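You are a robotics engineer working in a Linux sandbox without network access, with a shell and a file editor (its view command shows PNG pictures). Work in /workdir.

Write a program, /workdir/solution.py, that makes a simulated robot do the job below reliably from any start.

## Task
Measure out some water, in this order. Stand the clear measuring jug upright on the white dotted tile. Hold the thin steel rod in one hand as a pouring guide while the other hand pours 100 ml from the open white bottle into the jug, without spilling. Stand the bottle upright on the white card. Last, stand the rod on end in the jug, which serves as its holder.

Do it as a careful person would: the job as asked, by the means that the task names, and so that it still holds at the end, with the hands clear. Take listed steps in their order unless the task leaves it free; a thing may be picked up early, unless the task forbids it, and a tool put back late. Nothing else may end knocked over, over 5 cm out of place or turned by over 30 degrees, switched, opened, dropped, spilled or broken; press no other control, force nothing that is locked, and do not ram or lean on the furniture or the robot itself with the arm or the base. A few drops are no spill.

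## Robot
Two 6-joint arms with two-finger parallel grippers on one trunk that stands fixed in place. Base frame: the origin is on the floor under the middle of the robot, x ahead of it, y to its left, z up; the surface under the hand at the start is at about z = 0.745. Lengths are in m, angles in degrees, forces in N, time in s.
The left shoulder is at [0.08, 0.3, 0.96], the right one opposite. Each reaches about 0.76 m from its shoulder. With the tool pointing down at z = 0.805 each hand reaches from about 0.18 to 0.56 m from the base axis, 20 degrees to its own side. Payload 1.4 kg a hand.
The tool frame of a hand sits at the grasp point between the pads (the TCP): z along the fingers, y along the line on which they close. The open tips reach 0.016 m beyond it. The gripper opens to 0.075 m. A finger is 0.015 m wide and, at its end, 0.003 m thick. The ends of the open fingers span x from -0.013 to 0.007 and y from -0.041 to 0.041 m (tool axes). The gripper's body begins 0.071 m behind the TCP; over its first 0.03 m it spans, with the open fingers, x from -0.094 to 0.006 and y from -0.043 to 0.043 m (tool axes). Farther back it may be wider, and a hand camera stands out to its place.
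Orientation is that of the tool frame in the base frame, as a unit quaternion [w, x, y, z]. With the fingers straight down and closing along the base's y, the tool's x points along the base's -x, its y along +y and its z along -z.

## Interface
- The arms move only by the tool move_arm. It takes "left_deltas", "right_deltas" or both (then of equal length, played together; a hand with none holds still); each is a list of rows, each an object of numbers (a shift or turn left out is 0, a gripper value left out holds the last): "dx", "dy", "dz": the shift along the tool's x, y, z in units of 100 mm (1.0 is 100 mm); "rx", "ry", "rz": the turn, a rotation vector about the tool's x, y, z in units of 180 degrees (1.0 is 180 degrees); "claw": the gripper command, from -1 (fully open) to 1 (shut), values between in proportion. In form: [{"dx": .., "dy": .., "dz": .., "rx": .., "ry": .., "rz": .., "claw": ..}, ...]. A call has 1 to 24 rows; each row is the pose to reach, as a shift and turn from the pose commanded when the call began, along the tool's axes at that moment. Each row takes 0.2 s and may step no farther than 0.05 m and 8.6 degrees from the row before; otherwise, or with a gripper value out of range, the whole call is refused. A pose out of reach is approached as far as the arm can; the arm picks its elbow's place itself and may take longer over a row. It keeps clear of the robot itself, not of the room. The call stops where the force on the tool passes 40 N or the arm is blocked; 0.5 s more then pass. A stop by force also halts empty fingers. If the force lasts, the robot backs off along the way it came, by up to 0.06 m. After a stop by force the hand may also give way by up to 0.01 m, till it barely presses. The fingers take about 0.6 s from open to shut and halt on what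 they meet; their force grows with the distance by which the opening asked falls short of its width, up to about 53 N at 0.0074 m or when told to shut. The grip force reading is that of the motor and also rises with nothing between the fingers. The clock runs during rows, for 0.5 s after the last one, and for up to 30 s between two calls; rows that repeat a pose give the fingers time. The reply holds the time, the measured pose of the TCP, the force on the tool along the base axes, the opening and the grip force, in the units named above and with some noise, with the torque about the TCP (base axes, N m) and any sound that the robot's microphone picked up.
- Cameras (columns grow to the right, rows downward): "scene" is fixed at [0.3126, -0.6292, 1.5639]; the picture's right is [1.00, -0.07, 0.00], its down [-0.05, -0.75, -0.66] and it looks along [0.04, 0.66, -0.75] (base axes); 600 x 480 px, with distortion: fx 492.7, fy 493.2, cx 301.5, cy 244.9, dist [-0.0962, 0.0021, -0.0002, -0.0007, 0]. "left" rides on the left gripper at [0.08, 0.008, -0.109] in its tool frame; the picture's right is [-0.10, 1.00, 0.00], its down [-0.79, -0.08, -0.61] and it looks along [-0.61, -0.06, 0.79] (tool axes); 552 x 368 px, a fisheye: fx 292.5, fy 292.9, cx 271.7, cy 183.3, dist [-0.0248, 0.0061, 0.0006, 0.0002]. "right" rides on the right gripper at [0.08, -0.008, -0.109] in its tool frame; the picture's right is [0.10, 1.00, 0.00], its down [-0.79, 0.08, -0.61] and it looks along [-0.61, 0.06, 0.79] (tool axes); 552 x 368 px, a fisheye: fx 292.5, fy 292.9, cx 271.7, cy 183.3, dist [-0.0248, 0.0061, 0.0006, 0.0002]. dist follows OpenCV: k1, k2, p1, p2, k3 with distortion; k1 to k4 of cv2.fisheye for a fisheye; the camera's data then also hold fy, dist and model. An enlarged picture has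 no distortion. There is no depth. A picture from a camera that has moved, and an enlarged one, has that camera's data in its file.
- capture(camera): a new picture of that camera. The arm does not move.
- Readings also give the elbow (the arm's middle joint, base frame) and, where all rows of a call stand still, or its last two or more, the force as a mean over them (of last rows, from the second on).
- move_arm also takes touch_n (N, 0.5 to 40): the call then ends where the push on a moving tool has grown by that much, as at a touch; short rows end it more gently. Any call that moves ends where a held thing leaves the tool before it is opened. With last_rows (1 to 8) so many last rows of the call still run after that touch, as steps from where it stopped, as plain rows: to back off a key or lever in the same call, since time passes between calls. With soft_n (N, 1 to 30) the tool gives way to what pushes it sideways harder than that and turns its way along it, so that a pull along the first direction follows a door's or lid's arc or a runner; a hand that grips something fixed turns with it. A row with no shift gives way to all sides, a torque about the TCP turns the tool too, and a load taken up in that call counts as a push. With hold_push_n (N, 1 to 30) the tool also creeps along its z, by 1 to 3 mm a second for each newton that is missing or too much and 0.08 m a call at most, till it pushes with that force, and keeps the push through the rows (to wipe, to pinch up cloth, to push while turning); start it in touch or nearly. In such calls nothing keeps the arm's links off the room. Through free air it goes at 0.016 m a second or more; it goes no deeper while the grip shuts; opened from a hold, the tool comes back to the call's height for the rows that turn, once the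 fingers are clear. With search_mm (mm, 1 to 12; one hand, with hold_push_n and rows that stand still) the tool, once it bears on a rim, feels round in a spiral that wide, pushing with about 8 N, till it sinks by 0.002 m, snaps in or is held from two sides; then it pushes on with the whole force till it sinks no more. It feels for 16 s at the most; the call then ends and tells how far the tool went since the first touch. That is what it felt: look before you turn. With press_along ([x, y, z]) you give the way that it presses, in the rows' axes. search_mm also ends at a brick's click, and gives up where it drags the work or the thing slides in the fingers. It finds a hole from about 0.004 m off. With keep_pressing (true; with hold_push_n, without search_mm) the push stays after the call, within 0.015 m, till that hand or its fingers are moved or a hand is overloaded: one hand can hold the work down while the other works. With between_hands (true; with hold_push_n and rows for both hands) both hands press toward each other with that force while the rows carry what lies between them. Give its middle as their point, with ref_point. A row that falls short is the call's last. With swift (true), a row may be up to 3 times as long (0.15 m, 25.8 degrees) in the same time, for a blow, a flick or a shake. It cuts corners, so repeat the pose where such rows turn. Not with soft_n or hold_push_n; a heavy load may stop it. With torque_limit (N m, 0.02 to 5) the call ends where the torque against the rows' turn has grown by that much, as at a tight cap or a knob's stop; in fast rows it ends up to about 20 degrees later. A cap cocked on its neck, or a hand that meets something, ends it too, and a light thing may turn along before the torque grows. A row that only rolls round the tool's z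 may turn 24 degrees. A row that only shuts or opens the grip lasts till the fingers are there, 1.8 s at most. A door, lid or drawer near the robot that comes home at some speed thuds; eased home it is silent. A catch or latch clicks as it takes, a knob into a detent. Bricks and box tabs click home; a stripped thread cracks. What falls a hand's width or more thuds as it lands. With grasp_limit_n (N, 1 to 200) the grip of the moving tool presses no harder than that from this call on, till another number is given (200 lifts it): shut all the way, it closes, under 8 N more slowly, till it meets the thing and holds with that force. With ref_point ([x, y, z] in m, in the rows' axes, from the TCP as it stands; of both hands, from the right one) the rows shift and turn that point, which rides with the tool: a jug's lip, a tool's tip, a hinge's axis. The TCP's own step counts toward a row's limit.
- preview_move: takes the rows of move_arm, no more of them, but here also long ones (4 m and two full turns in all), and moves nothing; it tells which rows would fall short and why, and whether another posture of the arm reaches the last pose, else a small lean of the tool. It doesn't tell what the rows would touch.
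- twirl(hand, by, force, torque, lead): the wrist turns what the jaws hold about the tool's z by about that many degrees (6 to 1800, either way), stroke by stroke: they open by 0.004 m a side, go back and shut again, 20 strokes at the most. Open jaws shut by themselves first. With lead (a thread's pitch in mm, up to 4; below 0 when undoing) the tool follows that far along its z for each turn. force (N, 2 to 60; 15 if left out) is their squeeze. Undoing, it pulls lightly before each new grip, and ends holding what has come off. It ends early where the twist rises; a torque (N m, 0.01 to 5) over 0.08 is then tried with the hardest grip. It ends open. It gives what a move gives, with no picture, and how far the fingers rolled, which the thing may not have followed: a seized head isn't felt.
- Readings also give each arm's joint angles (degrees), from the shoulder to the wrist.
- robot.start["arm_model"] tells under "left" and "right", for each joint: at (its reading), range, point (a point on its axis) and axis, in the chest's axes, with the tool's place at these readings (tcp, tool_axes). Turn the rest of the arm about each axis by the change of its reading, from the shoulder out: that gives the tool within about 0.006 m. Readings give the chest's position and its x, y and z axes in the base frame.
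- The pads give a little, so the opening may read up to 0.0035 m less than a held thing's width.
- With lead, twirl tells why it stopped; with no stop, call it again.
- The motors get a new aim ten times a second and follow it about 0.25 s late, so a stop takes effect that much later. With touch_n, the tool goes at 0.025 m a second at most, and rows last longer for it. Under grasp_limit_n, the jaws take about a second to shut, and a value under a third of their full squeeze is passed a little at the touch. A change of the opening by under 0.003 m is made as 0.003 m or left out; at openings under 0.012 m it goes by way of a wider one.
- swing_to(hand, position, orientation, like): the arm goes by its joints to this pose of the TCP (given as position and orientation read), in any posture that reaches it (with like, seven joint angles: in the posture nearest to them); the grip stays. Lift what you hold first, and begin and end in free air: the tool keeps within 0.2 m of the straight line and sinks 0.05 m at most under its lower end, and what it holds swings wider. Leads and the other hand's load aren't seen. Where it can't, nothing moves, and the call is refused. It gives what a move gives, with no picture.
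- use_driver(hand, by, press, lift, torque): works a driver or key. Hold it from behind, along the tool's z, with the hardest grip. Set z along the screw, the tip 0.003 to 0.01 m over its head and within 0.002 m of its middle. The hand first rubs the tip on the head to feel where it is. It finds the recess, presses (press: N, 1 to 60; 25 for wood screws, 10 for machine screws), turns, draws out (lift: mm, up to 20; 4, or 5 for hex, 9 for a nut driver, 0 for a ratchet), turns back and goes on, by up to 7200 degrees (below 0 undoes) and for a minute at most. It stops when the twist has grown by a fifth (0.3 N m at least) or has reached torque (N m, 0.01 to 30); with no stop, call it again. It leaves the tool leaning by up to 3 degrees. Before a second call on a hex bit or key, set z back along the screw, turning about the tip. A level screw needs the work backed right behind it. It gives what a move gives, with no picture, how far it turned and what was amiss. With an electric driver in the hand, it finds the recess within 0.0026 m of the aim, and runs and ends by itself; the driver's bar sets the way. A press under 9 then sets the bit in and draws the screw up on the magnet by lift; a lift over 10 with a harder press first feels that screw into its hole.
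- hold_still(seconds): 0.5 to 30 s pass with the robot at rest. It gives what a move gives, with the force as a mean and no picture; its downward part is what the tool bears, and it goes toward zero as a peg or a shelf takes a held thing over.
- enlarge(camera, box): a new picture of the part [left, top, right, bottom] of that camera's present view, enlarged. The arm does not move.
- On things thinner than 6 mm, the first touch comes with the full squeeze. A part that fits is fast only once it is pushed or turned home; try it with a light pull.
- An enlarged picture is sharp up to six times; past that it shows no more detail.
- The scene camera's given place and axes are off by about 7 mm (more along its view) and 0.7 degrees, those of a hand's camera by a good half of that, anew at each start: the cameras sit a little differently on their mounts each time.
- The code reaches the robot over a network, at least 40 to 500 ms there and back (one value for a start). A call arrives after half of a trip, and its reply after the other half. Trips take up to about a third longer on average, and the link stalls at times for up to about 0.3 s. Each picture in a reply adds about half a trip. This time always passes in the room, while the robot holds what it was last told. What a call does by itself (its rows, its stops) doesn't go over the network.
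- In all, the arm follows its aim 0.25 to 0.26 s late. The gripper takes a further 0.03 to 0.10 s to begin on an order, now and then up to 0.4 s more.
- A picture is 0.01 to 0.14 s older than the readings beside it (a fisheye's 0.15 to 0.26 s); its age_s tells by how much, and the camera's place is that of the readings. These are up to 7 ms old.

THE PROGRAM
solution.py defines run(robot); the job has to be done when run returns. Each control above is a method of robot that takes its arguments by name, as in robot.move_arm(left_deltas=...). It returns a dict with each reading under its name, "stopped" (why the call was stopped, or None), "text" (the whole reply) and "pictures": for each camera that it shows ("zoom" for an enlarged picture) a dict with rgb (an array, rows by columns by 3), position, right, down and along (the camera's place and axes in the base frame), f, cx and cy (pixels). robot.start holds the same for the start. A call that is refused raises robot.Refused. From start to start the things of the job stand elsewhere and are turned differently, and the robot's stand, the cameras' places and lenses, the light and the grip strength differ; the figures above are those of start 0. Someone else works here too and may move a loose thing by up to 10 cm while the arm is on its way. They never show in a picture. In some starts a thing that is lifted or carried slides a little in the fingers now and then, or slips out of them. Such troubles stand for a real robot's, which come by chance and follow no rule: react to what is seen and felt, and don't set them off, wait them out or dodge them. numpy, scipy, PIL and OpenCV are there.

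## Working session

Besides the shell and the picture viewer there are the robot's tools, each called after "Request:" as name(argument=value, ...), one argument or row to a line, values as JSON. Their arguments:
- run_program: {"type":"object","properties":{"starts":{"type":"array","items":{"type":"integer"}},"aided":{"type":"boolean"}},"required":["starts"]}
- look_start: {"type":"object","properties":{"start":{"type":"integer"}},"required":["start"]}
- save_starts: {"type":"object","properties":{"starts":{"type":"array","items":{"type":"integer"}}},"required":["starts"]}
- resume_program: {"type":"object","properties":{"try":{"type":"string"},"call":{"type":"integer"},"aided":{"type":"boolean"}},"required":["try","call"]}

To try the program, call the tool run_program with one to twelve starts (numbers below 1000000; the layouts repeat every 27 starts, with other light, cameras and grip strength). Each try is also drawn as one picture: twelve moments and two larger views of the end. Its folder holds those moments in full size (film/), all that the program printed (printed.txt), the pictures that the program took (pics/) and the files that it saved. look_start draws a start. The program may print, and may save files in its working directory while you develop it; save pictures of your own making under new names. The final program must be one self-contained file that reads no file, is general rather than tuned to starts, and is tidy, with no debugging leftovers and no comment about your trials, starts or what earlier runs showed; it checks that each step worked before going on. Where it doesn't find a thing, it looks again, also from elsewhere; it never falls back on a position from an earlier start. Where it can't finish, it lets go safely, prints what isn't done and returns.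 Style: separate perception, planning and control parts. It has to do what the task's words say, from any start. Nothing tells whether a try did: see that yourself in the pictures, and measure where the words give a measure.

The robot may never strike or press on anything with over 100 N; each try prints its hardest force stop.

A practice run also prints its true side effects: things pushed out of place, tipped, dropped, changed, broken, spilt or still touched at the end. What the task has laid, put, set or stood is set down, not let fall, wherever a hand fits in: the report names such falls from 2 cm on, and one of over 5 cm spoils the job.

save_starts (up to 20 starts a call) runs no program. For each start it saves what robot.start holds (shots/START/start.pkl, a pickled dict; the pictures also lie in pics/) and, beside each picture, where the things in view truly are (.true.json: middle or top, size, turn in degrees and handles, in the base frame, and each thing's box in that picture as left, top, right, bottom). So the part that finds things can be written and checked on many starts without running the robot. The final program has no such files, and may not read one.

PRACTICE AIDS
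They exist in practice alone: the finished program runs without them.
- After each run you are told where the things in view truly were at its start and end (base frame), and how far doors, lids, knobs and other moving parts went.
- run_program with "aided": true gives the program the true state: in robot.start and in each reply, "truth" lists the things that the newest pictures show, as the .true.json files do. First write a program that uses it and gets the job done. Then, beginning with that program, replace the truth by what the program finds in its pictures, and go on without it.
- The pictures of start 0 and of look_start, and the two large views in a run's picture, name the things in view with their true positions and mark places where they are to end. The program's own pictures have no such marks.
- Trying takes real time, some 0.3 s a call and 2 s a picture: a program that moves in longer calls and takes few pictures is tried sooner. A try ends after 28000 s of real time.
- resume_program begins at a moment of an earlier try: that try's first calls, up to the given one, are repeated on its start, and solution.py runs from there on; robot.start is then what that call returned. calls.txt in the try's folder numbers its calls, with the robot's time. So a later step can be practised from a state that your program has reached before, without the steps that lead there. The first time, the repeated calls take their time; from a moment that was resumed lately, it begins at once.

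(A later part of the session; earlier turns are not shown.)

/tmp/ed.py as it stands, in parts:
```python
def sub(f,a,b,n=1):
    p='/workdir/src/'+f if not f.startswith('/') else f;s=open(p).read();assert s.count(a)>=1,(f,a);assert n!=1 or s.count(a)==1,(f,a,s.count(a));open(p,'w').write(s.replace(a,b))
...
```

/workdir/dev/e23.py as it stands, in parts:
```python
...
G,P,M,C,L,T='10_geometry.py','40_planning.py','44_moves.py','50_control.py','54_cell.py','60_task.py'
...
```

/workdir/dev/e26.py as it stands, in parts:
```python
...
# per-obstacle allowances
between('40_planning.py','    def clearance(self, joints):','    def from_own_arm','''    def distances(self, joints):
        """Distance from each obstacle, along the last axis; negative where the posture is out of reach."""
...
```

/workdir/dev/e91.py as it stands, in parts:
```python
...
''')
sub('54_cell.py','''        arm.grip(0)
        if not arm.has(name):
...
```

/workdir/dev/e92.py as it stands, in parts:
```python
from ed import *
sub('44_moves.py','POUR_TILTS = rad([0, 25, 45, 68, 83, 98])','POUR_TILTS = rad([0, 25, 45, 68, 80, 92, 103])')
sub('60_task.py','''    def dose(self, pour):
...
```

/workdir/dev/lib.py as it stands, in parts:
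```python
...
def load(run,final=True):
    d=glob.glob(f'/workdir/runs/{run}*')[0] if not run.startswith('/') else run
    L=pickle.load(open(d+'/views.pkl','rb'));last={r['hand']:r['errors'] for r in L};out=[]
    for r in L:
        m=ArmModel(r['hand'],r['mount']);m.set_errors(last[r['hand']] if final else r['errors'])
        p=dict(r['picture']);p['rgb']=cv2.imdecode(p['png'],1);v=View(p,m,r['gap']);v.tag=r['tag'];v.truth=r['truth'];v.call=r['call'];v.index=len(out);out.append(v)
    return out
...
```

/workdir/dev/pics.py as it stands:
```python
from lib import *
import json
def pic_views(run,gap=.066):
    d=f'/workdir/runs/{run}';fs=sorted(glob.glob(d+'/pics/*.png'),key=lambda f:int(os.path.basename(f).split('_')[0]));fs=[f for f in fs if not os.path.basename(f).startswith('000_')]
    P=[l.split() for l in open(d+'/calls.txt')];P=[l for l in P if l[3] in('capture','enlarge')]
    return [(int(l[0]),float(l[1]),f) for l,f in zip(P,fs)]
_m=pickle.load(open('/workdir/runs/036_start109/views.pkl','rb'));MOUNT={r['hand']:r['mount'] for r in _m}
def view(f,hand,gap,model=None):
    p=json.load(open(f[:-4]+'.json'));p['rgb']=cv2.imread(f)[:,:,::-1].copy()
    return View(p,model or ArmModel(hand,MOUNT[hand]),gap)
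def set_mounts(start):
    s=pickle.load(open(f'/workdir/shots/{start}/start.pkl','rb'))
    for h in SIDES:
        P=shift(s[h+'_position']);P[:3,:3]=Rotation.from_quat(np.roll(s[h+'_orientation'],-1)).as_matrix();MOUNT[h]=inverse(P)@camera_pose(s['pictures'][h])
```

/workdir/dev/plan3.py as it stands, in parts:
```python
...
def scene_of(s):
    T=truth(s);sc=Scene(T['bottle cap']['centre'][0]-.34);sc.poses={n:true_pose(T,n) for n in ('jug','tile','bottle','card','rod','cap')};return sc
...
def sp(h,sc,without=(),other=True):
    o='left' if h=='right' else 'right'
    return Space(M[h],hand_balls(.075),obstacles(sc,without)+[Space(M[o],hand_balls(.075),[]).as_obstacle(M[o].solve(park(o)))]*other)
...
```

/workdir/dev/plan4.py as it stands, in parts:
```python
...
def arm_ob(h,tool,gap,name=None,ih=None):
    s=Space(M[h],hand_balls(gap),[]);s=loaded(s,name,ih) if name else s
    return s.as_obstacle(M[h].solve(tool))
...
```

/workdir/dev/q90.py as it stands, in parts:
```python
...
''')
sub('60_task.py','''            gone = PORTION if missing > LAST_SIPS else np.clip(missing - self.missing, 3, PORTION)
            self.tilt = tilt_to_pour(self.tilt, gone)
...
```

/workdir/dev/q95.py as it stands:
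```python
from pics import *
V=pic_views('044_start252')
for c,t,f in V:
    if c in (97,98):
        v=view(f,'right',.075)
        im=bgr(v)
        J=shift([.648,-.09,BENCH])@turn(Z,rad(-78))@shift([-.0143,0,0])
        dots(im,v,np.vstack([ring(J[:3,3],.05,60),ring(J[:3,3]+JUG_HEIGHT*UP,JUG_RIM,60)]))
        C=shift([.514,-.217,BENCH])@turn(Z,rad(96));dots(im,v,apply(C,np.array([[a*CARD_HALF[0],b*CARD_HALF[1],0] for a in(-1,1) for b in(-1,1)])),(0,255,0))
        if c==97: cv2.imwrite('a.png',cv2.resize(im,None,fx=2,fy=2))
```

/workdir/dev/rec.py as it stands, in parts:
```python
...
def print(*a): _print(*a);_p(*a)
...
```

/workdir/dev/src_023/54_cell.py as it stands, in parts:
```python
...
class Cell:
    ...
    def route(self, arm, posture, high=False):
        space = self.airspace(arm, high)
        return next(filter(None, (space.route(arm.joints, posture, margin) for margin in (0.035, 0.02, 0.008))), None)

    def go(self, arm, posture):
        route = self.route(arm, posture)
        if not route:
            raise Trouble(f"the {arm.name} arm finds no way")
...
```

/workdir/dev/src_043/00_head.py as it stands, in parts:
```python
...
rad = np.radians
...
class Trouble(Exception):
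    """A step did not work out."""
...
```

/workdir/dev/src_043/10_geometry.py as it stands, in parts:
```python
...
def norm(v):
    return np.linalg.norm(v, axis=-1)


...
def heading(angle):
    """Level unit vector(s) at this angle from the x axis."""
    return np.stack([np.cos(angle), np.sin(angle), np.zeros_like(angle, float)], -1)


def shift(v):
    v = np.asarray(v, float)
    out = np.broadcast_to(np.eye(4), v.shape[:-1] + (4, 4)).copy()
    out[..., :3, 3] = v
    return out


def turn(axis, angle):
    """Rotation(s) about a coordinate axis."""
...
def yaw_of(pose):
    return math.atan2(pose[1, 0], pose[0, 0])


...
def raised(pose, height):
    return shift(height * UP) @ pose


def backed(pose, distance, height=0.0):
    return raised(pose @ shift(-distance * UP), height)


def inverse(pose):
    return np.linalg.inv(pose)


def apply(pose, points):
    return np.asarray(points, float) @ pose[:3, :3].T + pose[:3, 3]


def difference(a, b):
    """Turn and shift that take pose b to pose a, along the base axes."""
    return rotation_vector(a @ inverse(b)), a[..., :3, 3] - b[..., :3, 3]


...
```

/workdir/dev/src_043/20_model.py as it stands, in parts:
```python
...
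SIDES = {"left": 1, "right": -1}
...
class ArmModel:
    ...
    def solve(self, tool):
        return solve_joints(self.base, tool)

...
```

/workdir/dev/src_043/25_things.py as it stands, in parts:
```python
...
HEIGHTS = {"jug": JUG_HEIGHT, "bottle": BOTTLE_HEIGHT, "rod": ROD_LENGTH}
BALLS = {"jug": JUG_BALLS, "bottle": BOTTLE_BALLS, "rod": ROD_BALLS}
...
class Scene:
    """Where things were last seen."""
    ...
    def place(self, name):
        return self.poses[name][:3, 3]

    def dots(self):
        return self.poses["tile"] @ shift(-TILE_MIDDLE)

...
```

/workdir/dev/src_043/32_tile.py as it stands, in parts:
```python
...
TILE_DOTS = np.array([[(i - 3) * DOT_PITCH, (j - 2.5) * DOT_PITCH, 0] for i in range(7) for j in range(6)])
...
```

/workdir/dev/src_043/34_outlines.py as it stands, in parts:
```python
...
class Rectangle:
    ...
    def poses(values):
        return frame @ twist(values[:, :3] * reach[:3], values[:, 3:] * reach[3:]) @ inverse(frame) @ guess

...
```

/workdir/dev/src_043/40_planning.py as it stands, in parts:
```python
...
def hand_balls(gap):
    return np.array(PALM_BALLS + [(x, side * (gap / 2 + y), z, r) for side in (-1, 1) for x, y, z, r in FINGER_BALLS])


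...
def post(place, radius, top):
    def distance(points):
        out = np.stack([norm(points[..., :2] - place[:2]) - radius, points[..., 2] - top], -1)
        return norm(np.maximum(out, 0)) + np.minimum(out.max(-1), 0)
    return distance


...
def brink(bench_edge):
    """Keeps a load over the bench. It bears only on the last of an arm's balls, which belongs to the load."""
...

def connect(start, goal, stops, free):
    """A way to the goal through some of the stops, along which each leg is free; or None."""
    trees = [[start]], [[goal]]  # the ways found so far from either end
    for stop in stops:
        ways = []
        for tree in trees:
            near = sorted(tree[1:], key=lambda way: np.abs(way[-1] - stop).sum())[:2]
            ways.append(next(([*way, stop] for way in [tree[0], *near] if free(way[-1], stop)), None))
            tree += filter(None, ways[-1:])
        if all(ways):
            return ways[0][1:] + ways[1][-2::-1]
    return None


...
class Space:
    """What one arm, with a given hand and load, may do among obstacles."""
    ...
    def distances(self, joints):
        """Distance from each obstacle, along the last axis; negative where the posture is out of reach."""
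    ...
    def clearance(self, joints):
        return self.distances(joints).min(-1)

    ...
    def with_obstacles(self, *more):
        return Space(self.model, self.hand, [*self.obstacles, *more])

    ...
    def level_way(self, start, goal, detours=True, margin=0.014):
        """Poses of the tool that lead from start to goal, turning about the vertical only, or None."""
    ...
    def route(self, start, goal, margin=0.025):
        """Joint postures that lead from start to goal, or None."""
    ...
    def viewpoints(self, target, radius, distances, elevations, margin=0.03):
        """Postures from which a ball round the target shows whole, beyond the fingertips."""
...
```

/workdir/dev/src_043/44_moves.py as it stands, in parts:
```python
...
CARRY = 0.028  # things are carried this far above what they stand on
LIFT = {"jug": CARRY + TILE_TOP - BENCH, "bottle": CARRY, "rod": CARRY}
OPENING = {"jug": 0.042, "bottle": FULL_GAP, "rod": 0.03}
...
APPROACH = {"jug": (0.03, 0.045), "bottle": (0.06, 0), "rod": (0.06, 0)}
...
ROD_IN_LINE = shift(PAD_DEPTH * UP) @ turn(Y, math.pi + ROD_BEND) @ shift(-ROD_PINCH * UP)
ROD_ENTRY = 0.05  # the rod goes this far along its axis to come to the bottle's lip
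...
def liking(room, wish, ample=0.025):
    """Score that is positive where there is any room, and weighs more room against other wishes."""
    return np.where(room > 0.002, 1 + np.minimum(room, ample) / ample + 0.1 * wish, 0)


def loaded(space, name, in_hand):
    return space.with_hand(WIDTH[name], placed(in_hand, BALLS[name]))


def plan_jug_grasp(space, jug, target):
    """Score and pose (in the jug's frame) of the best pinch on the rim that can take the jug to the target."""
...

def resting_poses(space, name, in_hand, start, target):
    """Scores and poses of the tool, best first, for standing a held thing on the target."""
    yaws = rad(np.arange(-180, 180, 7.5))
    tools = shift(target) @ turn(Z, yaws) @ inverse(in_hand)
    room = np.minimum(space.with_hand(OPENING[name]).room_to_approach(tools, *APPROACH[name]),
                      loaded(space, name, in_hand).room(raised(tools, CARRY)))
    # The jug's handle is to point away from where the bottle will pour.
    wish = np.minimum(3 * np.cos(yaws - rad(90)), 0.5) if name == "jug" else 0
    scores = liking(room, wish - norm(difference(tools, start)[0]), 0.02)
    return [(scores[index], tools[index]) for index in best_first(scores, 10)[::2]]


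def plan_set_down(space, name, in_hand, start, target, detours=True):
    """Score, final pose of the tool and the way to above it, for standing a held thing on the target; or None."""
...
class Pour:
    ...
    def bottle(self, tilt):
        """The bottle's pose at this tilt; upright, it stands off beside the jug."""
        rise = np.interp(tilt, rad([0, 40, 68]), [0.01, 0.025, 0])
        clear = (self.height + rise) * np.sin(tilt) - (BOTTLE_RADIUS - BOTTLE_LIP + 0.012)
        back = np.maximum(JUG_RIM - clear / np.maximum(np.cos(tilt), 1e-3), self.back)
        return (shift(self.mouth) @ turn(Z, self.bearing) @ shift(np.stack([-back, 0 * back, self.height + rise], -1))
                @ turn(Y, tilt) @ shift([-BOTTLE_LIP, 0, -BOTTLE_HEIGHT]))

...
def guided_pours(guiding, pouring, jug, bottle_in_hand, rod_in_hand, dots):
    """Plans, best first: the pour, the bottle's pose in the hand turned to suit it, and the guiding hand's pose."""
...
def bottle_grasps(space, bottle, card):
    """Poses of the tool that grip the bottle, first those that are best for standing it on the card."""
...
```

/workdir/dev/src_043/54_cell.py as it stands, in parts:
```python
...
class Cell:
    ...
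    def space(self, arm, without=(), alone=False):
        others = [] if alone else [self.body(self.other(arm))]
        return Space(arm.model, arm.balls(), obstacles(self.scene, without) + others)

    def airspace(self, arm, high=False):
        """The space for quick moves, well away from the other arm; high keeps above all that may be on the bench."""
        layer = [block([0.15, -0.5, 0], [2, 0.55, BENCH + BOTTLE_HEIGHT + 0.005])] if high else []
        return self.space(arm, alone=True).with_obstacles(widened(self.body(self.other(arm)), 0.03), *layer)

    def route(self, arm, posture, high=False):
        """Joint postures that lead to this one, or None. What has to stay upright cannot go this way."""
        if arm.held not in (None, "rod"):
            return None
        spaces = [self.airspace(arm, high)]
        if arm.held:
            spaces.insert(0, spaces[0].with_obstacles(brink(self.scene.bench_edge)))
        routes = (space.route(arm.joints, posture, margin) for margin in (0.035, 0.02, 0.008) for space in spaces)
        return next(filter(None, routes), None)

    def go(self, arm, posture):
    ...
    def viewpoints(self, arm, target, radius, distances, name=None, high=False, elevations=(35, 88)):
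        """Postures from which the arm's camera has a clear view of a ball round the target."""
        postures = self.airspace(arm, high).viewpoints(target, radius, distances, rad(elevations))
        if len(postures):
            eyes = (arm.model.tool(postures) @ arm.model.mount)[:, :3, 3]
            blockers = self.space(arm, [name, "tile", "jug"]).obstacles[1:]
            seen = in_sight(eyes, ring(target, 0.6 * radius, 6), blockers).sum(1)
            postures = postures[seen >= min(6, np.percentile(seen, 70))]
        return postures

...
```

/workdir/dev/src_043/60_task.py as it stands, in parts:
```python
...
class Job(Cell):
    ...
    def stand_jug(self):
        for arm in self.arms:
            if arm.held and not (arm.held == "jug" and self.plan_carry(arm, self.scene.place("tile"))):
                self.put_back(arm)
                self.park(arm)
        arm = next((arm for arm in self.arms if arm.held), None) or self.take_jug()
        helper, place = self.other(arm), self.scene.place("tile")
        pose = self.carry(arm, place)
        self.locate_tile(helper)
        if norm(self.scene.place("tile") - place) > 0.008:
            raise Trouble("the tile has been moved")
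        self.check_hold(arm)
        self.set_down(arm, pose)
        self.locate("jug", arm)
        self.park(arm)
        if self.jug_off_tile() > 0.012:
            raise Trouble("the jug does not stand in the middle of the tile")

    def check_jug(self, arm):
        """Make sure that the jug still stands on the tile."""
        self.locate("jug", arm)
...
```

View /workdir/dev/a.png

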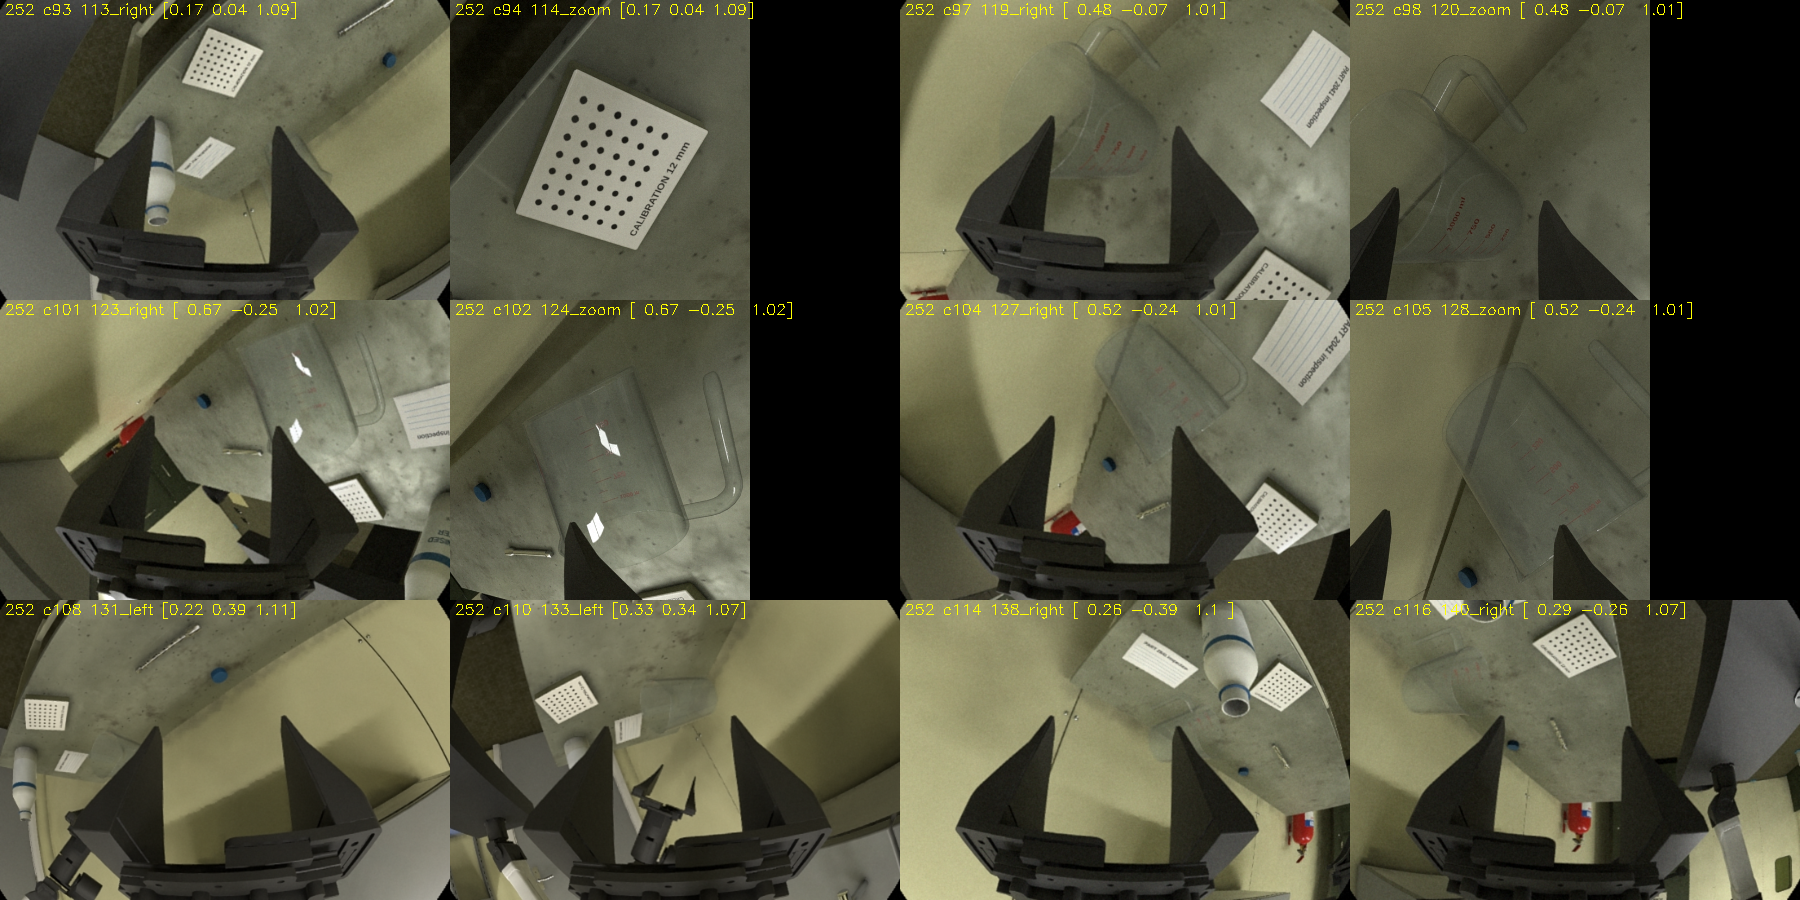

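```bash
cd /workdir/dev && export OMP_NUM_THREADS=1 OPENBLAS_NUM_THREADS=1 && sed -i 's/im=bgr(v)/v.index=c;im=bgr(v)/' q95.py && python q95.py; cat plan3.py | head -30; grep -n "def scene_of" -A12 plan*.py | head -30; cat > q96.py <<'E'
from plan4 import *
def pourable(sc,yaw,verbose=False):
    sc=Scene(sc.bench_edge,dict(sc.poses));sc.poses['jug']=shift(sc.place('tile'))@turn(Z,yaw);sc.poses.pop('rod',None)
    S=sp('right',sc,['bottle']);Ts=bottle_grasps(S,sc['bottle'],sc.place('card'));bp=sc.poses.pop('bottle');dots=apply(sc.dots(),TILE_DOTS);dots=dots[norm(dots-sc.place('jug'))<.04];out=[]
    for T in Ts[:3]:
        P=guided_pours(sp('left',sc,[],False),sp('right',sc,[],False),sc['jug'],inverse(T)@bp,ROD_IN_LINE,dots);n=0
        for pour,b2,G in P[:3]:
            S=loaded(sp('right',sc,[],False),'bottle',b2).with_obstacles(arm_ob('left',backed(G,ROD_ENTRY),.011,'rod',ROD_IN_LINE))
            n+=bool(S.level_way(raised(T,CARRY),pour.bottle(0.)@inverse(b2)))
        out.append(f'{len(P)}/{n}'+(f'@{np.degrees(P[0][0].bearing):.0f}' if P else ''))
    return out
if __name__=='__main__':
    sc=scene_of(5);print(sc.place('tile'),sc.place('bottle'),sc.bench_edge)
    for y in (-45,-20,0,-70,-100,-130,180): print(y,pourable(sc,rad(y)),flush=True)
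E
time python q96.py
```

```text
from lib import *
from common import truth
import time
def scene_of(s):
    T=truth(s);sc=Scene(T['bottle cap']['centre'][0]-.34);sc.poses={n:true_pose(T,n) for n in ('jug','tile','bottle','card','rod','cap')};return sc
_v=load('007')
M={h:[x.model for x in _v if x.model.name==h][0] for h in SIDES}
for m in M.values(): m.set_errors(np.zeros(18))
def park(h): return tool_pose([.27,.33*SIDES[h],1.0],-rad(20)*SIDES[h],rad(78))
def sp(h,sc,without=(),other=True):
    o='left' if h=='right' else 'right'
    return Space(M[h],hand_balls(.075),obstacles(sc,without)+[Space(M[o],hand_balls(.075),[]).as_obstacle(M[o].solve(park(o)))]*other)
if __name__=='__main__':
  for s in range(27):
    sc=scene_of(s);t=time.time()
    J={h:plan_jug_grasp(sp(h,sc,['jug']),sc['jug'],sc.place('tile')) for h in SIDES};out=[f"{h[0]}{J[h][0] if J[h] else 0:.1f}" for h in SIDES]
    h=max(J,key=lambda h:J[h][0] if J[h] else 0);g=J[h][1];_,tool,way=plan_set_down(sp(h,sc,['jug']),'jug',inverse(g),raised(sc['jug'],CARRY)@g,sc.place('tile'))
    sc.poses['jug']=tool@inverse(g);out+=[f"yaw{np.degrees(yaw_of(sc['jug'])):4.0f} n{len(way)} {time.time()-t:.1f}s"];t=time.time()
    S=sp('left',sc,['rod']);R=plan_rod_raising(S,sc['rod'])
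    if R is None:
        Q=plan_rod_shift(S,sc);out+=['shift',None if Q is None else f"{norm(difference(Q[0],Q[1])[1]):.2f} {np.degrees(norm(difference(Q[0],Q[1])[0])):.0f}"]
    out+=[f'{time.time()-t:.1f}s'];t=time.time()
    del sc.poses['rod']
    b=inverse(tool_pose([0,0,.08],0,rad(25)));S=sp('right',sc,['bottle'],False);P=pours(S,sc['jug'],b);out+=[len(P),f'{time.time()-t:.1f}s'];t=time.time()
    rod=shift([0,0,PAD_DEPTH+ROD_PINCH])@turn(Y,math.pi);dots=apply(sc['tile']@shift(-TILE_MIDDLE),TILE_DOTS);dots=dots[norm(dots-sc.place('jug'))<.04]
    F=[]
    for score,pour,bh in P[::2]:
        G=plan_guide(sp('left',sc,['bottle'],False),loaded(S,'bottle',bh),pour,bh,rod,dots)
        if G: F.append((score+G[0],score,pour,G))
    if F:
plan3.py:4:def scene_of(s):
plan3.py-5-    T=truth(s);sc=Scene(T['bottle cap']['centre'][0]-.34);sc.poses={n:true_pose(T,n) for n in ('jug','tile','bottle','card','rod','cap')};return sc
plan3.py-6-_v=load('007')
plan3.py-7-M={h:[x.model for x in _v if x.model.name==h][0] for h in SIDES}
plan3.py-8-for m in M.values(): m.set_errors(np.zeros(18))
plan3.py-9-def park(h): return tool_pose([.27,.33*SIDES[h],1.0],-rad(20)*SIDES[h],rad(78))
plan3.py-10-def sp(h,sc,without=(),other=True):
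plan3.py-11-    o='left' if h=='right' else 'right'
plan3.py-12-    return Space(M[h],hand_balls(.075),obstacles(sc,without)+[Space(M[o],hand_balls(.075),[]).as_obstacle(M[o].solve(park(o)))]*other)
plan3.py-13-if __name__=='__main__':
plan3.py-14-  for s in range(27):
plan3.py-15-    sc=scene_of(s);t=time.time()
plan3.py-16-    J={h:plan_jug_grasp(sp(h,sc,['jug']),sc['jug'],sc.place('tile')) for h in SIDES};out=[f"{h[0]}{J[h][0] if J[h] else 0:.1f}" for h in SIDES]
[ 0.335 -0.047  0.761] [ 0.475 -0.201  0.745] 0.23999999999999994
-45 ['0/0', '0/0', '0/0']
-20 ['8/3@120', '8/3@120', '6/3@130']
0 ['8/3@140', '8/3@140', '8/3@150']
-70 ['0/0', '0/0', '4/3@170']
-100 ['8/3@140', '8/3@150', '8/3@150']
-130 ['8/3@140', '8/3@150', '8/3@150']
180 ['8/3@140', '8/3@150', '8/3@150']
real	1m4.830s
user	1m0.552s
sys	0m4.259s
```

View /workdir/dev/a.png

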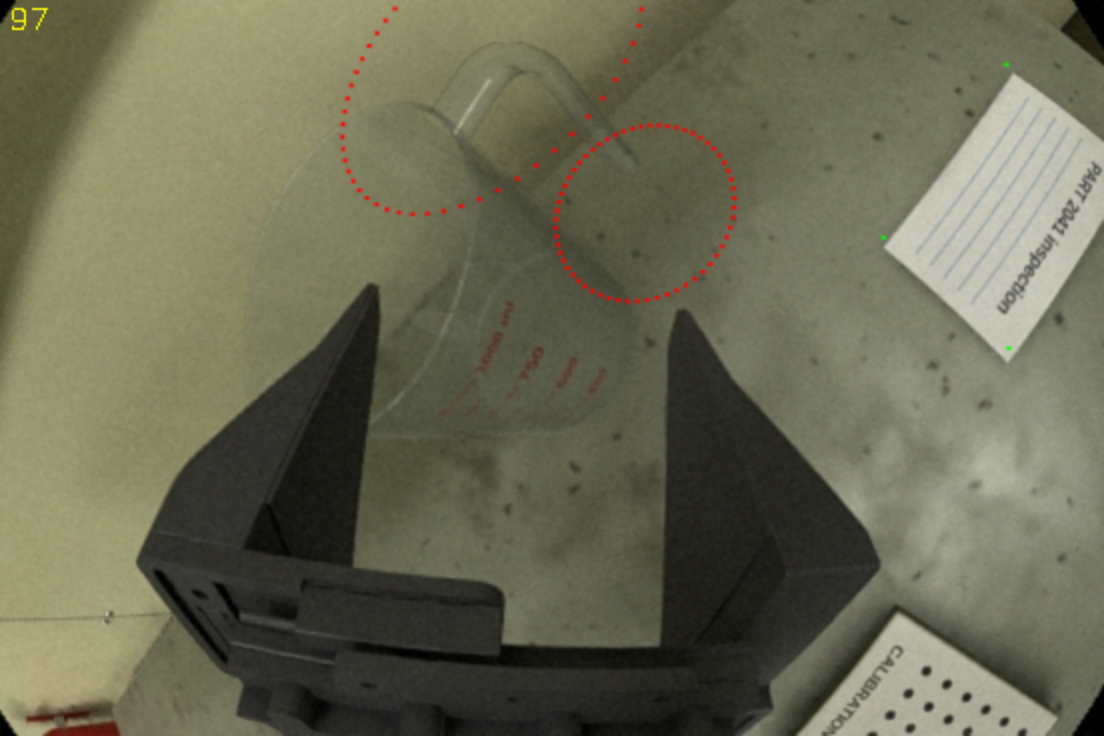

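```bash
cd /workdir && export OMP_NUM_THREADS=1 OPENBLAS_NUM_THREADS=1 && echo "still-there failures:"; grep -H "still there .* False" runs/*/log.txt | awk '{print $1,$(NF-1)}' | cut -d/ -f2,3 | sed 's/.log.txt:[^ ]*//' | tr '\n' ';'; echo; grep -hE "Trouble" runs/*/printed.txt | grep -E "no longer|been moved|seemed" | sed 's/.*: //' | sort | uniq -c; echo "finds that jumped:"; python - <<'E'
import glob,re,pickle,numpy as np
# shifts by someone: true places that changed while no hand had yet held the thing
for f in sorted(glob.glob('runs/0[1-4]*/log.txt')):
    try: L=pickle.load(open(f[:-7]+'views.pkl','rb'))
    except Exception: continue
    last={};held=set()
    for i,r in enumerate(L):
        for h in (r.get('held') or {}).values():
            if h[0]: held.add(h[0])
        for n,k in (('jug','measuring jug'),('bottle','water bottle'),('rod','extension bar'),('tile','calibration tile'),('card','index card')):
            t=(r['truth'] or {}).get(k)
            if not t: continue
            c=np.array(t['centre'])
            if n in last and n not in held and np.linalg.norm(c-last[n])>.025: print(f.split('/')[1],n,'v',i,(c-last[n]).round(3),'held so far',sorted(held))
            last[n]=c
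E
grep -n "def still_there" -A10 src/36_finding.py
```

```text
still-there failures:
028_start164 rod;029_start162 rod;029_start189 jug;029_start201 rod;029_start203 jug;029_start204 bottle;029_start204 jug;029_start204 jug;029_start204 jug;029_start205 jug;029_start206 jug;030_start210 rod;030_start210 rod;030_start210 jug;031_start220 rod;039_start205 jug;039_start235 jug;040_start222 jug;040_start235 jug;040_start236 jug;040_start238 rod;
      1     raise Trouble(f"the {name} is no longer where it was")
      1 the jug has been moved.
      1 the jug is no longer where it was
      4 the jug is no longer where it was.
      7 the jug is not where it seemed to be.
      9 the rod is no longer where it was.
      6 the rod is not where it seemed to be.
      3 the tile has been moved.
finds that jumped:
025_start109 rod v 74 [0.007 0.109 0.   ] held so far ['jug']
025_start111 jug v 50 [-0.023 -0.049  0.   ] held so far []
025_start111 rod v 81 [0.052 0.009 0.   ] held so far ['jug']
025_start112 jug v 48 [-0.052 -0.044  0.   ] held so far []
025_start112 rod v 85 [-0.032  0.009  0.   ] held so far ['jug']
025_start123 rod v 77 [0.093 0.167 0.   ] held so far ['jug']
025_start132 rod v 74 [-0.052 -0.004  0.   ] held so far ['jug']
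025_start133 rod v 73 [0.048 0.053 0.   ] held so far ['jug']
026_start123 rod v 78 [0.093 0.168 0.   ] held so far ['jug']
026_start131 jug v 57 [-0.112 -0.159  0.   ] held so far []
026_start132 rod v 73 [-0.055 -0.004  0.   ] held so far ['jug']
026_start140 rod v 73 [-0.032 -0.003  0.   ] held so far ['jug']
026_start150 rod v 99 [0.091 0.163 0.   ] held so far ['jug']
026_start151 jug v 52 [0.019 0.047 0.   ] held so far []
026_start151 rod v 84 [-0.03   0.018  0.   ] held so far ['jug']
027_start138 rod v 98 [0.052 0.006 0.   ] held so far ['jug']
027_start142 rod v 78 [0.032 0.026 0.   ] held so far ['jug']
027_start147 rod v 81 [ 0.068 -0.015  0.   ] held so far ['jug']
027_start154 jug v 48 [-0.011  0.098  0.   ] held so far []
027_start161 rod v 73 [0.017 0.088 0.   ] held so far ['jug']
028_start164 jug v 53 [-0.043  0.066  0.   ] held so far []
028_start165 rod v 81 [0.054 0.008 0.   ] held so far ['jug']
028_start171 jug v 48 [-0.04   0.034  0.   ] held so far []
028_start175 rod v 73 [0.064 0.008 0.   ] held so far ['jug']
028_start180 rod v 73 [0.004 0.104 0.   ] held so far ['jug']
029_start162 rod v 72 [0.023 0.098 0.   ] held so far ['jug']
029_start189 jug v 56 [-0.038  0.078  0.   ] held so far []
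029_start189 jug v 58 [ 0.024 -0.049  0.   ] held so far []
029_start201 rod v 73 [ 0.095 -0.031  0.   ] held so far ['jug']
029_start202 rod v 78 [0.063 0.007 0.   ] held so far ['jug']
029_start204 rod v 75 [0.091 0.166 0.   ] held so far ['jug']
029_start205 jug v 54 [-0.029 -0.067  0.   ] held so far []
029_start205 rod v 92 [-0.03   0.016  0.   ] held so far ['jug']
029_start206 jug v 63 [-0.011  0.071  0.   ] held so far []
029_start206 jug v 66 [-0.001 -0.034  0.   ] held so far []
030_start204 rod v 75 [0.091 0.166 0.   ] held so far ['jug']
030_start207 jug v 48 [-0.011  0.076  0.   ] held so far []
030_start207 rod v 79 [-0.002  0.105  0.   ] held so far ['jug']
030_start208 rod v 54 [-0.048  0.041  0.   ] held so far []
030_start209 rod v 92 [0.031 0.031 0.   ] held so far ['jug']
030_start209 card v 163 [ 0.039 -0.024  0.   ] held so far ['bottle', 'jug', 'rod']
030_start210 rod v 72 [ 0.103  0.003 -0.003] held so far ['jug']
030_start212 jug v 56 [-0.115 -0.101  0.   ] held so far []
030_start212 rod v 56 [-0.035 -0.006 -0.002] held so far []
030_start213 rod v 73 [-0.054 -0.004  0.   ] held so far ['jug']
031_start214 jug v 49 [-0.027  0.06   0.   ] held so far []
031_start214 rod v 80 [0.048 0.056 0.   ] held so far ['jug']
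031_start217 rod v 73 [0.009 0.11  0.   ] held so far ['jug']
031_start219 rod v 73 [0.054 0.007 0.   ] held so far ['jug']
031_start220 rod v 73 [-0.023  0.014  0.   ] held so far ['jug']
031_start221 rod v 76 [-0.031 -0.002  0.   ] held so far ['jug']
036_start109 jug v 58 [-0.149 -0.09   0.011] held so far []
036_start134 jug v 55 [-0.145 -0.124  0.01 ] held so far []
036_start164 jug v 55 [-0.226 -0.128  0.013] held so far []
036_start179 jug v 48 [-0.045  0.072  0.   ] held so far []
039_start205 jug v 52 [0.014 0.053 0.   ] held so far []
039_start205 rod v 92 [-0.032  0.018  0.   ] held so far ['jug']
039_start209 rod v 91 [0.034 0.032 0.   ] held so far ['jug']
039_start232 rod v 73 [-0.03   0.017  0.   ] held so far ['jug']
040_start228 rod v 79 [ 0.064 -0.016  0.   ] held so far ['jug']
040_start235 rod v 100 [-0.02  -0.027 -0.003] held so far ['jug']
040_start236 rod v 75 [0.028 0.033 0.   ] held so far ['jug']
192:def still_there(name, views, scene):
193-    """Whether the views bear out the place where a thing was last seen."""
194-    match = refit(name, views, scene[name], 0.003)[1]
195-    rival, rival_match = find(name, views, scene)
196-    outdone = rival_match > match + 0.04 and 0.01 < apart(name, rival, scene[name]) < 0.12
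197-    return match > 0.7 * GOOD_MATCH[name] and not outdone
198-
199-
200-# How far a held thing may have turned and shifted about the pads; they close along y, and z is the thing's axis.
201-PLAY_IN_HAND = {"jug": [0.04, 0.08, 0.2, 0.004, 0.003, 0.008], "bottle": [0.02, 0.1, 0, 0.005, 0.002, 0.008],
202-                "rod": [0.03, 0.3, 0, 0.003, 0.002, 0.008]}
```

```bash
cd /workdir/dev && export OMP_NUM_THREADS=1 OPENBLAS_NUM_THREADS=1 && cat > q97.py <<'E'
from ed import sub
sub('40_planning.py','''def connect(start, goal, stops, free):''','''def leeway(scene):
    """Obstacles that take in every place to which someone may have moved the jug or the bottle unseen."""
    return [post(scene.place(name), norm(BALLS[name][:, :2]).max() + 0.13, scene.place(name)[2] + HEIGHTS[name])
            for name in ("jug", "bottle") if name in scene.poses]


def connect(start, goal, stops, free):''')
sub('54_cell.py','''        spaces = [self.airspace(arm, high)]
        if arm.held:
            spaces.insert(0, spaces[0].with_obstacles(brink(self.scene.bench_edge)))
        routes = (space.route(arm.joints, posture, margin) for margin in (0.035, 0.02, 0.008) for space in spaces)
        return next(filter(None, routes), None)
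''','''        space, wary = self.airspace(arm, high), leeway(self.scene)
        brinks = [[brink(self.scene.bench_edge)], []] if arm.held else [[]]
        routes = (space.with_obstacles(*care, *edge).route(arm.joints, posture, margin)
                  for care, margin in ((wary, 0.035), (wary, 0.02), ([], 0.035), ([], 0.02), ([], 0.008))
                  for edge in brinks)
        return next(filter(None, routes), None)
''')
sub('54_cell.py','''        postures = self.airspace(arm, high).viewpoints(target, radius, distances, rad(elevations))
        if len(postures):
''','''        space = self.airspace(arm, high)
        postures = space.viewpoints(target, radius, distances, rad(elevations))
        if len(postures):
            aloof = space.with_obstacles(*leeway(self.scene)).clearance(postures) >= 0.03
            postures = postures[aloof] if aloof.sum() >= 5 else postures
''')
sub('44_moves.py','''def resting_poses(space, name, in_hand, start, target):''','''def handle_in_way(yaw, margin=0.0):
    """Whether the handle of a jug turned like this is on the side from which the bottle has to pour."""
    return np.cos(yaw + rad(52)) > math.cos(rad(28) + margin)


def resting_poses(space, name, in_hand, start, target):''')
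sub('44_moves.py','''    # The jug's handle is to point away from where the bottle will pour.
    wish = np.minimum(3 * np.cos(yaws - rad(90)), 0.5) if name == "jug" else 0
    scores = liking(room, wish - norm(difference(tools, start)[0]), 0.02)
''','''    wish = -norm(difference(tools, start)[0])
    if name == "jug":  # its handle is to point away from where the bottle will pour
        wish += np.minimum(3 * np.cos(yaws - rad(90)), 0.5)
        room = np.where(handle_in_way(yaws, rad(15)), 0, room)
    scores = liking(room, wish, 0.02)
''')
sub('60_task.py','''            raise Trouble("the jug does not stand in the middle of the tile")
''','''            raise Trouble("the jug does not stand in the middle of the tile")
        if handle_in_way(yaw_of(self.scene["jug"])):
            raise Trouble("the jug's handle is where the bottle has to pour")
''')
E
python q97.py; sed -n 12,36p ../src/25_things.py; cat > q98.py <<'E'
from plan4 import *
# jug plans: as it stands, shifted by up to 10 cm, and on the tile with the handle in the way
rng=np.random.default_rng(int(sys.argv[1]))
def plan(sc):
    J={h:plan_jug_grasp(sp(h,sc,['jug']),sc['jug'],sc.place('tile')) for h in SIDES}
    if not any(J.values()): return 'FAIL'
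    h=max(J,key=lambda h:J[h][0]+.3*(h=='left') if J[h] else 0);g=J[h][1];Q=plan_set_down(sp(h,sc,['jug']),'jug',inverse(g),raised(sc["jug"],LIFT["jug"])@g,sc.place('tile'))
    if Q is None: return 'WAYFAIL'
    ready=M[h].solve(backed(sc['jug']@g,*APPROACH['jug']));c=Space(M[h],hand_balls(OPENING['jug']),leeway(sc)[:1]).distances(ready)[-1]
    return f"{h[0]} {J[h][0]:.1f} yaw{np.degrees(yaw_of(Q[1]@inverse(g))):5.0f} ready{c*1e3:4.0f}"
for s in range(int(sys.argv[1]),27,2):
    t=time.time();sc=scene_of(s);out=[plan(sc)];j=sc['jug']
    while True:
        p=shift(rng.uniform(.05,.1)*heading(rng.uniform(0,6.28)))@j
        if p[0,3]<sc.bench_edge+.37 and all(norm((p[:3,3]-sc.place(n))[:2])>d for n,d in (('tile',.13),('bottle',.13),('rod',.11),('cap',.08))): break
    sc.poses['jug']=p;out.append(plan(sc))
    sc.poses['jug']=shift(sc.place('tile'))@turn(Z,rad(-50));out.append(plan(sc))
    print(s,' | '.join(out),f'{time.time()-t:.0f}s',flush=True)
E
(timeout 280 python q98.py 0 > o0.txt &  timeout 280 python q98.py 1 > o1.txt; wait); cat o0.txt o1.txt | sort -n
```

```text
JUG_HEIGHT, JUG_FLOOR, JUG_FOOT, JUG_RIM = 0.145, 0.003, 0.0495, 0.06
JUG_TAPER = math.atan2(JUG_RIM - JUG_FOOT, JUG_HEIGHT)
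JUG_OUTLINE = np.array([(0, 0), (JUG_FOOT, 0), (JUG_RIM, JUG_HEIGHT)])
JUG_FITTINGS = np.array([(-0.06, 0, 0.136, 0.012), (0.068, 0, 0.133, 0.011), (0.082, 0, 0.133, 0.011)]
                        + [(0.094, 0, z, 0.012) for z in np.linspace(0.038, 0.128, 7)])

BOTTLE_HEIGHT, BOTTLE_RADIUS, BOTTLE_LIP = 0.188, 0.034, 0.014
BOTTLE_BALLS = np.array([(0, 0, z, 0.035) for z in np.linspace(0.035, 0.124, 5)]
                        + [(0, 0, 0.15, 0.022), (0, 0, 0.172, 0.018)]
                        + [(*point, 0.011) for point in ring([0, 0, 0.011], 0.024, 8)])

# The rod's foot is its thick end.
ROD_LENGTH, ROD_FOOT, ROD_RADIUS = 0.15, 0.009, 0.0055
ROD_PINCH, PAD_DEPTH = 0.13, 0.0095  # where along it the rod is pinched, and how far beyond the TCP
ROD_BALLS = np.array([(0, 0, z, 0.01 if z < 0.03 else 0.0065) for z in np.linspace(0.007, 0.145, 18)])


def jug_radius(height):
    return JUG_FOOT + height * math.tan(JUG_TAPER)


JUG_BALLS = np.vstack([JUG_FITTINGS, [(*point, 0.012) for z in (0.012, 0.05, 0.09, 0.133)
                                      for point in ring([0, 0, z], jug_radius(z) - 0.01, 14)]])
HEIGHTS = {"jug": JUG_HEIGHT, "bottle": BOTTLE_HEIGHT, "rod": ROD_LENGTH}
BALLS = {"jug": JUG_BALLS, "bottle": BOTTLE_BALLS, "rod": ROD_BALLS}
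0 l 3.6 yaw  150 ready  -2 | l 3.5 yaw  150 ready  -2 | l 4.0 yaw    7 ready  30 3s
1 l 3.7 yaw  120 ready  -2 | l 3.2 yaw  135 ready  -2 | l 4.0 yaw    7 ready  36 2s
2 l 3.2 yaw  172 ready  -2 | l 3.4 yaw  172 ready  -2 | l 4.0 yaw    8 ready  30 1s
3 l 3.4 yaw    7 ready  -2 | l 2.9 yaw   53 ready  -2 | l 4.0 yaw    7 ready  30 2s
4 l 3.9 yaw  150 ready  14 | l 3.8 yaw  150 ready  -2 | l 4.0 yaw    7 ready  36 2s
5 r 3.6 yaw   45 ready  -2 | r 4.0 yaw   45 ready  -2 | l 4.0 yaw    7 ready  30 2s
6 l 3.9 yaw  172 ready  14 | l 3.4 yaw  172 ready  -2 | l 4.0 yaw    8 ready  23 1s
7 l 3.3 yaw  158 ready  -2 | r 4.1 yaw  158 ready  -2 | l 4.0 yaw    7 ready  14 2s
8 l 3.2 yaw  165 ready  -2 | l 3.2 yaw  165 ready  -2 | l 4.0 yaw    8 ready  30 1s
9 r 3.9 yaw  172 ready  -2 | l 3.8 yaw -172 ready  14 | l 4.0 yaw    7 ready  30 2s
10 l 3.5 yaw    7 ready  -2 | l 4.1 yaw   15 ready  -2 | l 4.0 yaw    7 ready  30 2s
11 l 3.6 yaw  165 ready  -2 | l 3.3 yaw  172 ready  -2 | l 4.0 yaw    8 ready  30 1s
12 l 3.4 yaw   98 ready  -2 | l 4.0 yaw   82 ready  14 | l 4.0 yaw    7 ready  30 2s
13 l 4.1 yaw   98 ready  -2 | l 4.1 yaw   98 ready  30 | l 4.0 yaw    7 ready  14 3s
14 l 3.3 yaw   98 ready  -2 | l 3.3 yaw   98 ready  -2 | l 4.1 yaw    7 ready  36 2s
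15 l 3.8 yaw  172 ready  -2 | l 3.9 yaw  172 ready  -2 | l 4.0 yaw   23 ready  30 2s
16 r 4.1 yaw    7 ready  36 | l 4.0 yaw    8 ready  23 | l 4.0 yaw    7 ready  30 2s
17 l 3.5 yaw  158 ready  -2 | l 3.5 yaw  158 ready  -2 | l 4.0 yaw    8 ready  23 1s
18 l 3.3 yaw    0 ready  -2 | l 3.8 yaw -180 ready  -2 | l 4.0 yaw    7 ready  30 1s
19 l 3.4 yaw   45 ready  -2 | l 3.3 yaw   38 ready  -2 | l 4.1 yaw    7 ready  36 1s
20 l 3.6 yaw  172 ready  -2 | l 3.9 yaw  172 ready  -2 | l 4.0 yaw    7 ready  30 1s
21 l 3.4 yaw    8 ready  -2 | r 3.8 yaw  172 ready  -2 | l 4.0 yaw    7 ready  14 2s
22 l 3.8 yaw    7 ready  -2 | l 4.0 yaw    7 ready  -2 | l 4.0 yaw    7 ready  30 2s
23 l 3.3 yaw   -7 ready  -2 | l 3.0 yaw   -0 ready  -2 | l 4.0 yaw    7 ready  30 2s
24 l 4.0 yaw   23 ready  -2 | l 4.1 yaw   22 ready  -2 | l 4.0 yaw   15 ready  30 2s
25 l 3.6 yaw  172 ready  -2 | l 3.3 yaw  172 ready  -2 | l 4.0 yaw    7 ready  30 2s
26 l 3.6 yaw  172 ready  -2 | l 4.0 yaw  158 ready  -2 | l 4.0 yaw    8 ready  23 2s
```

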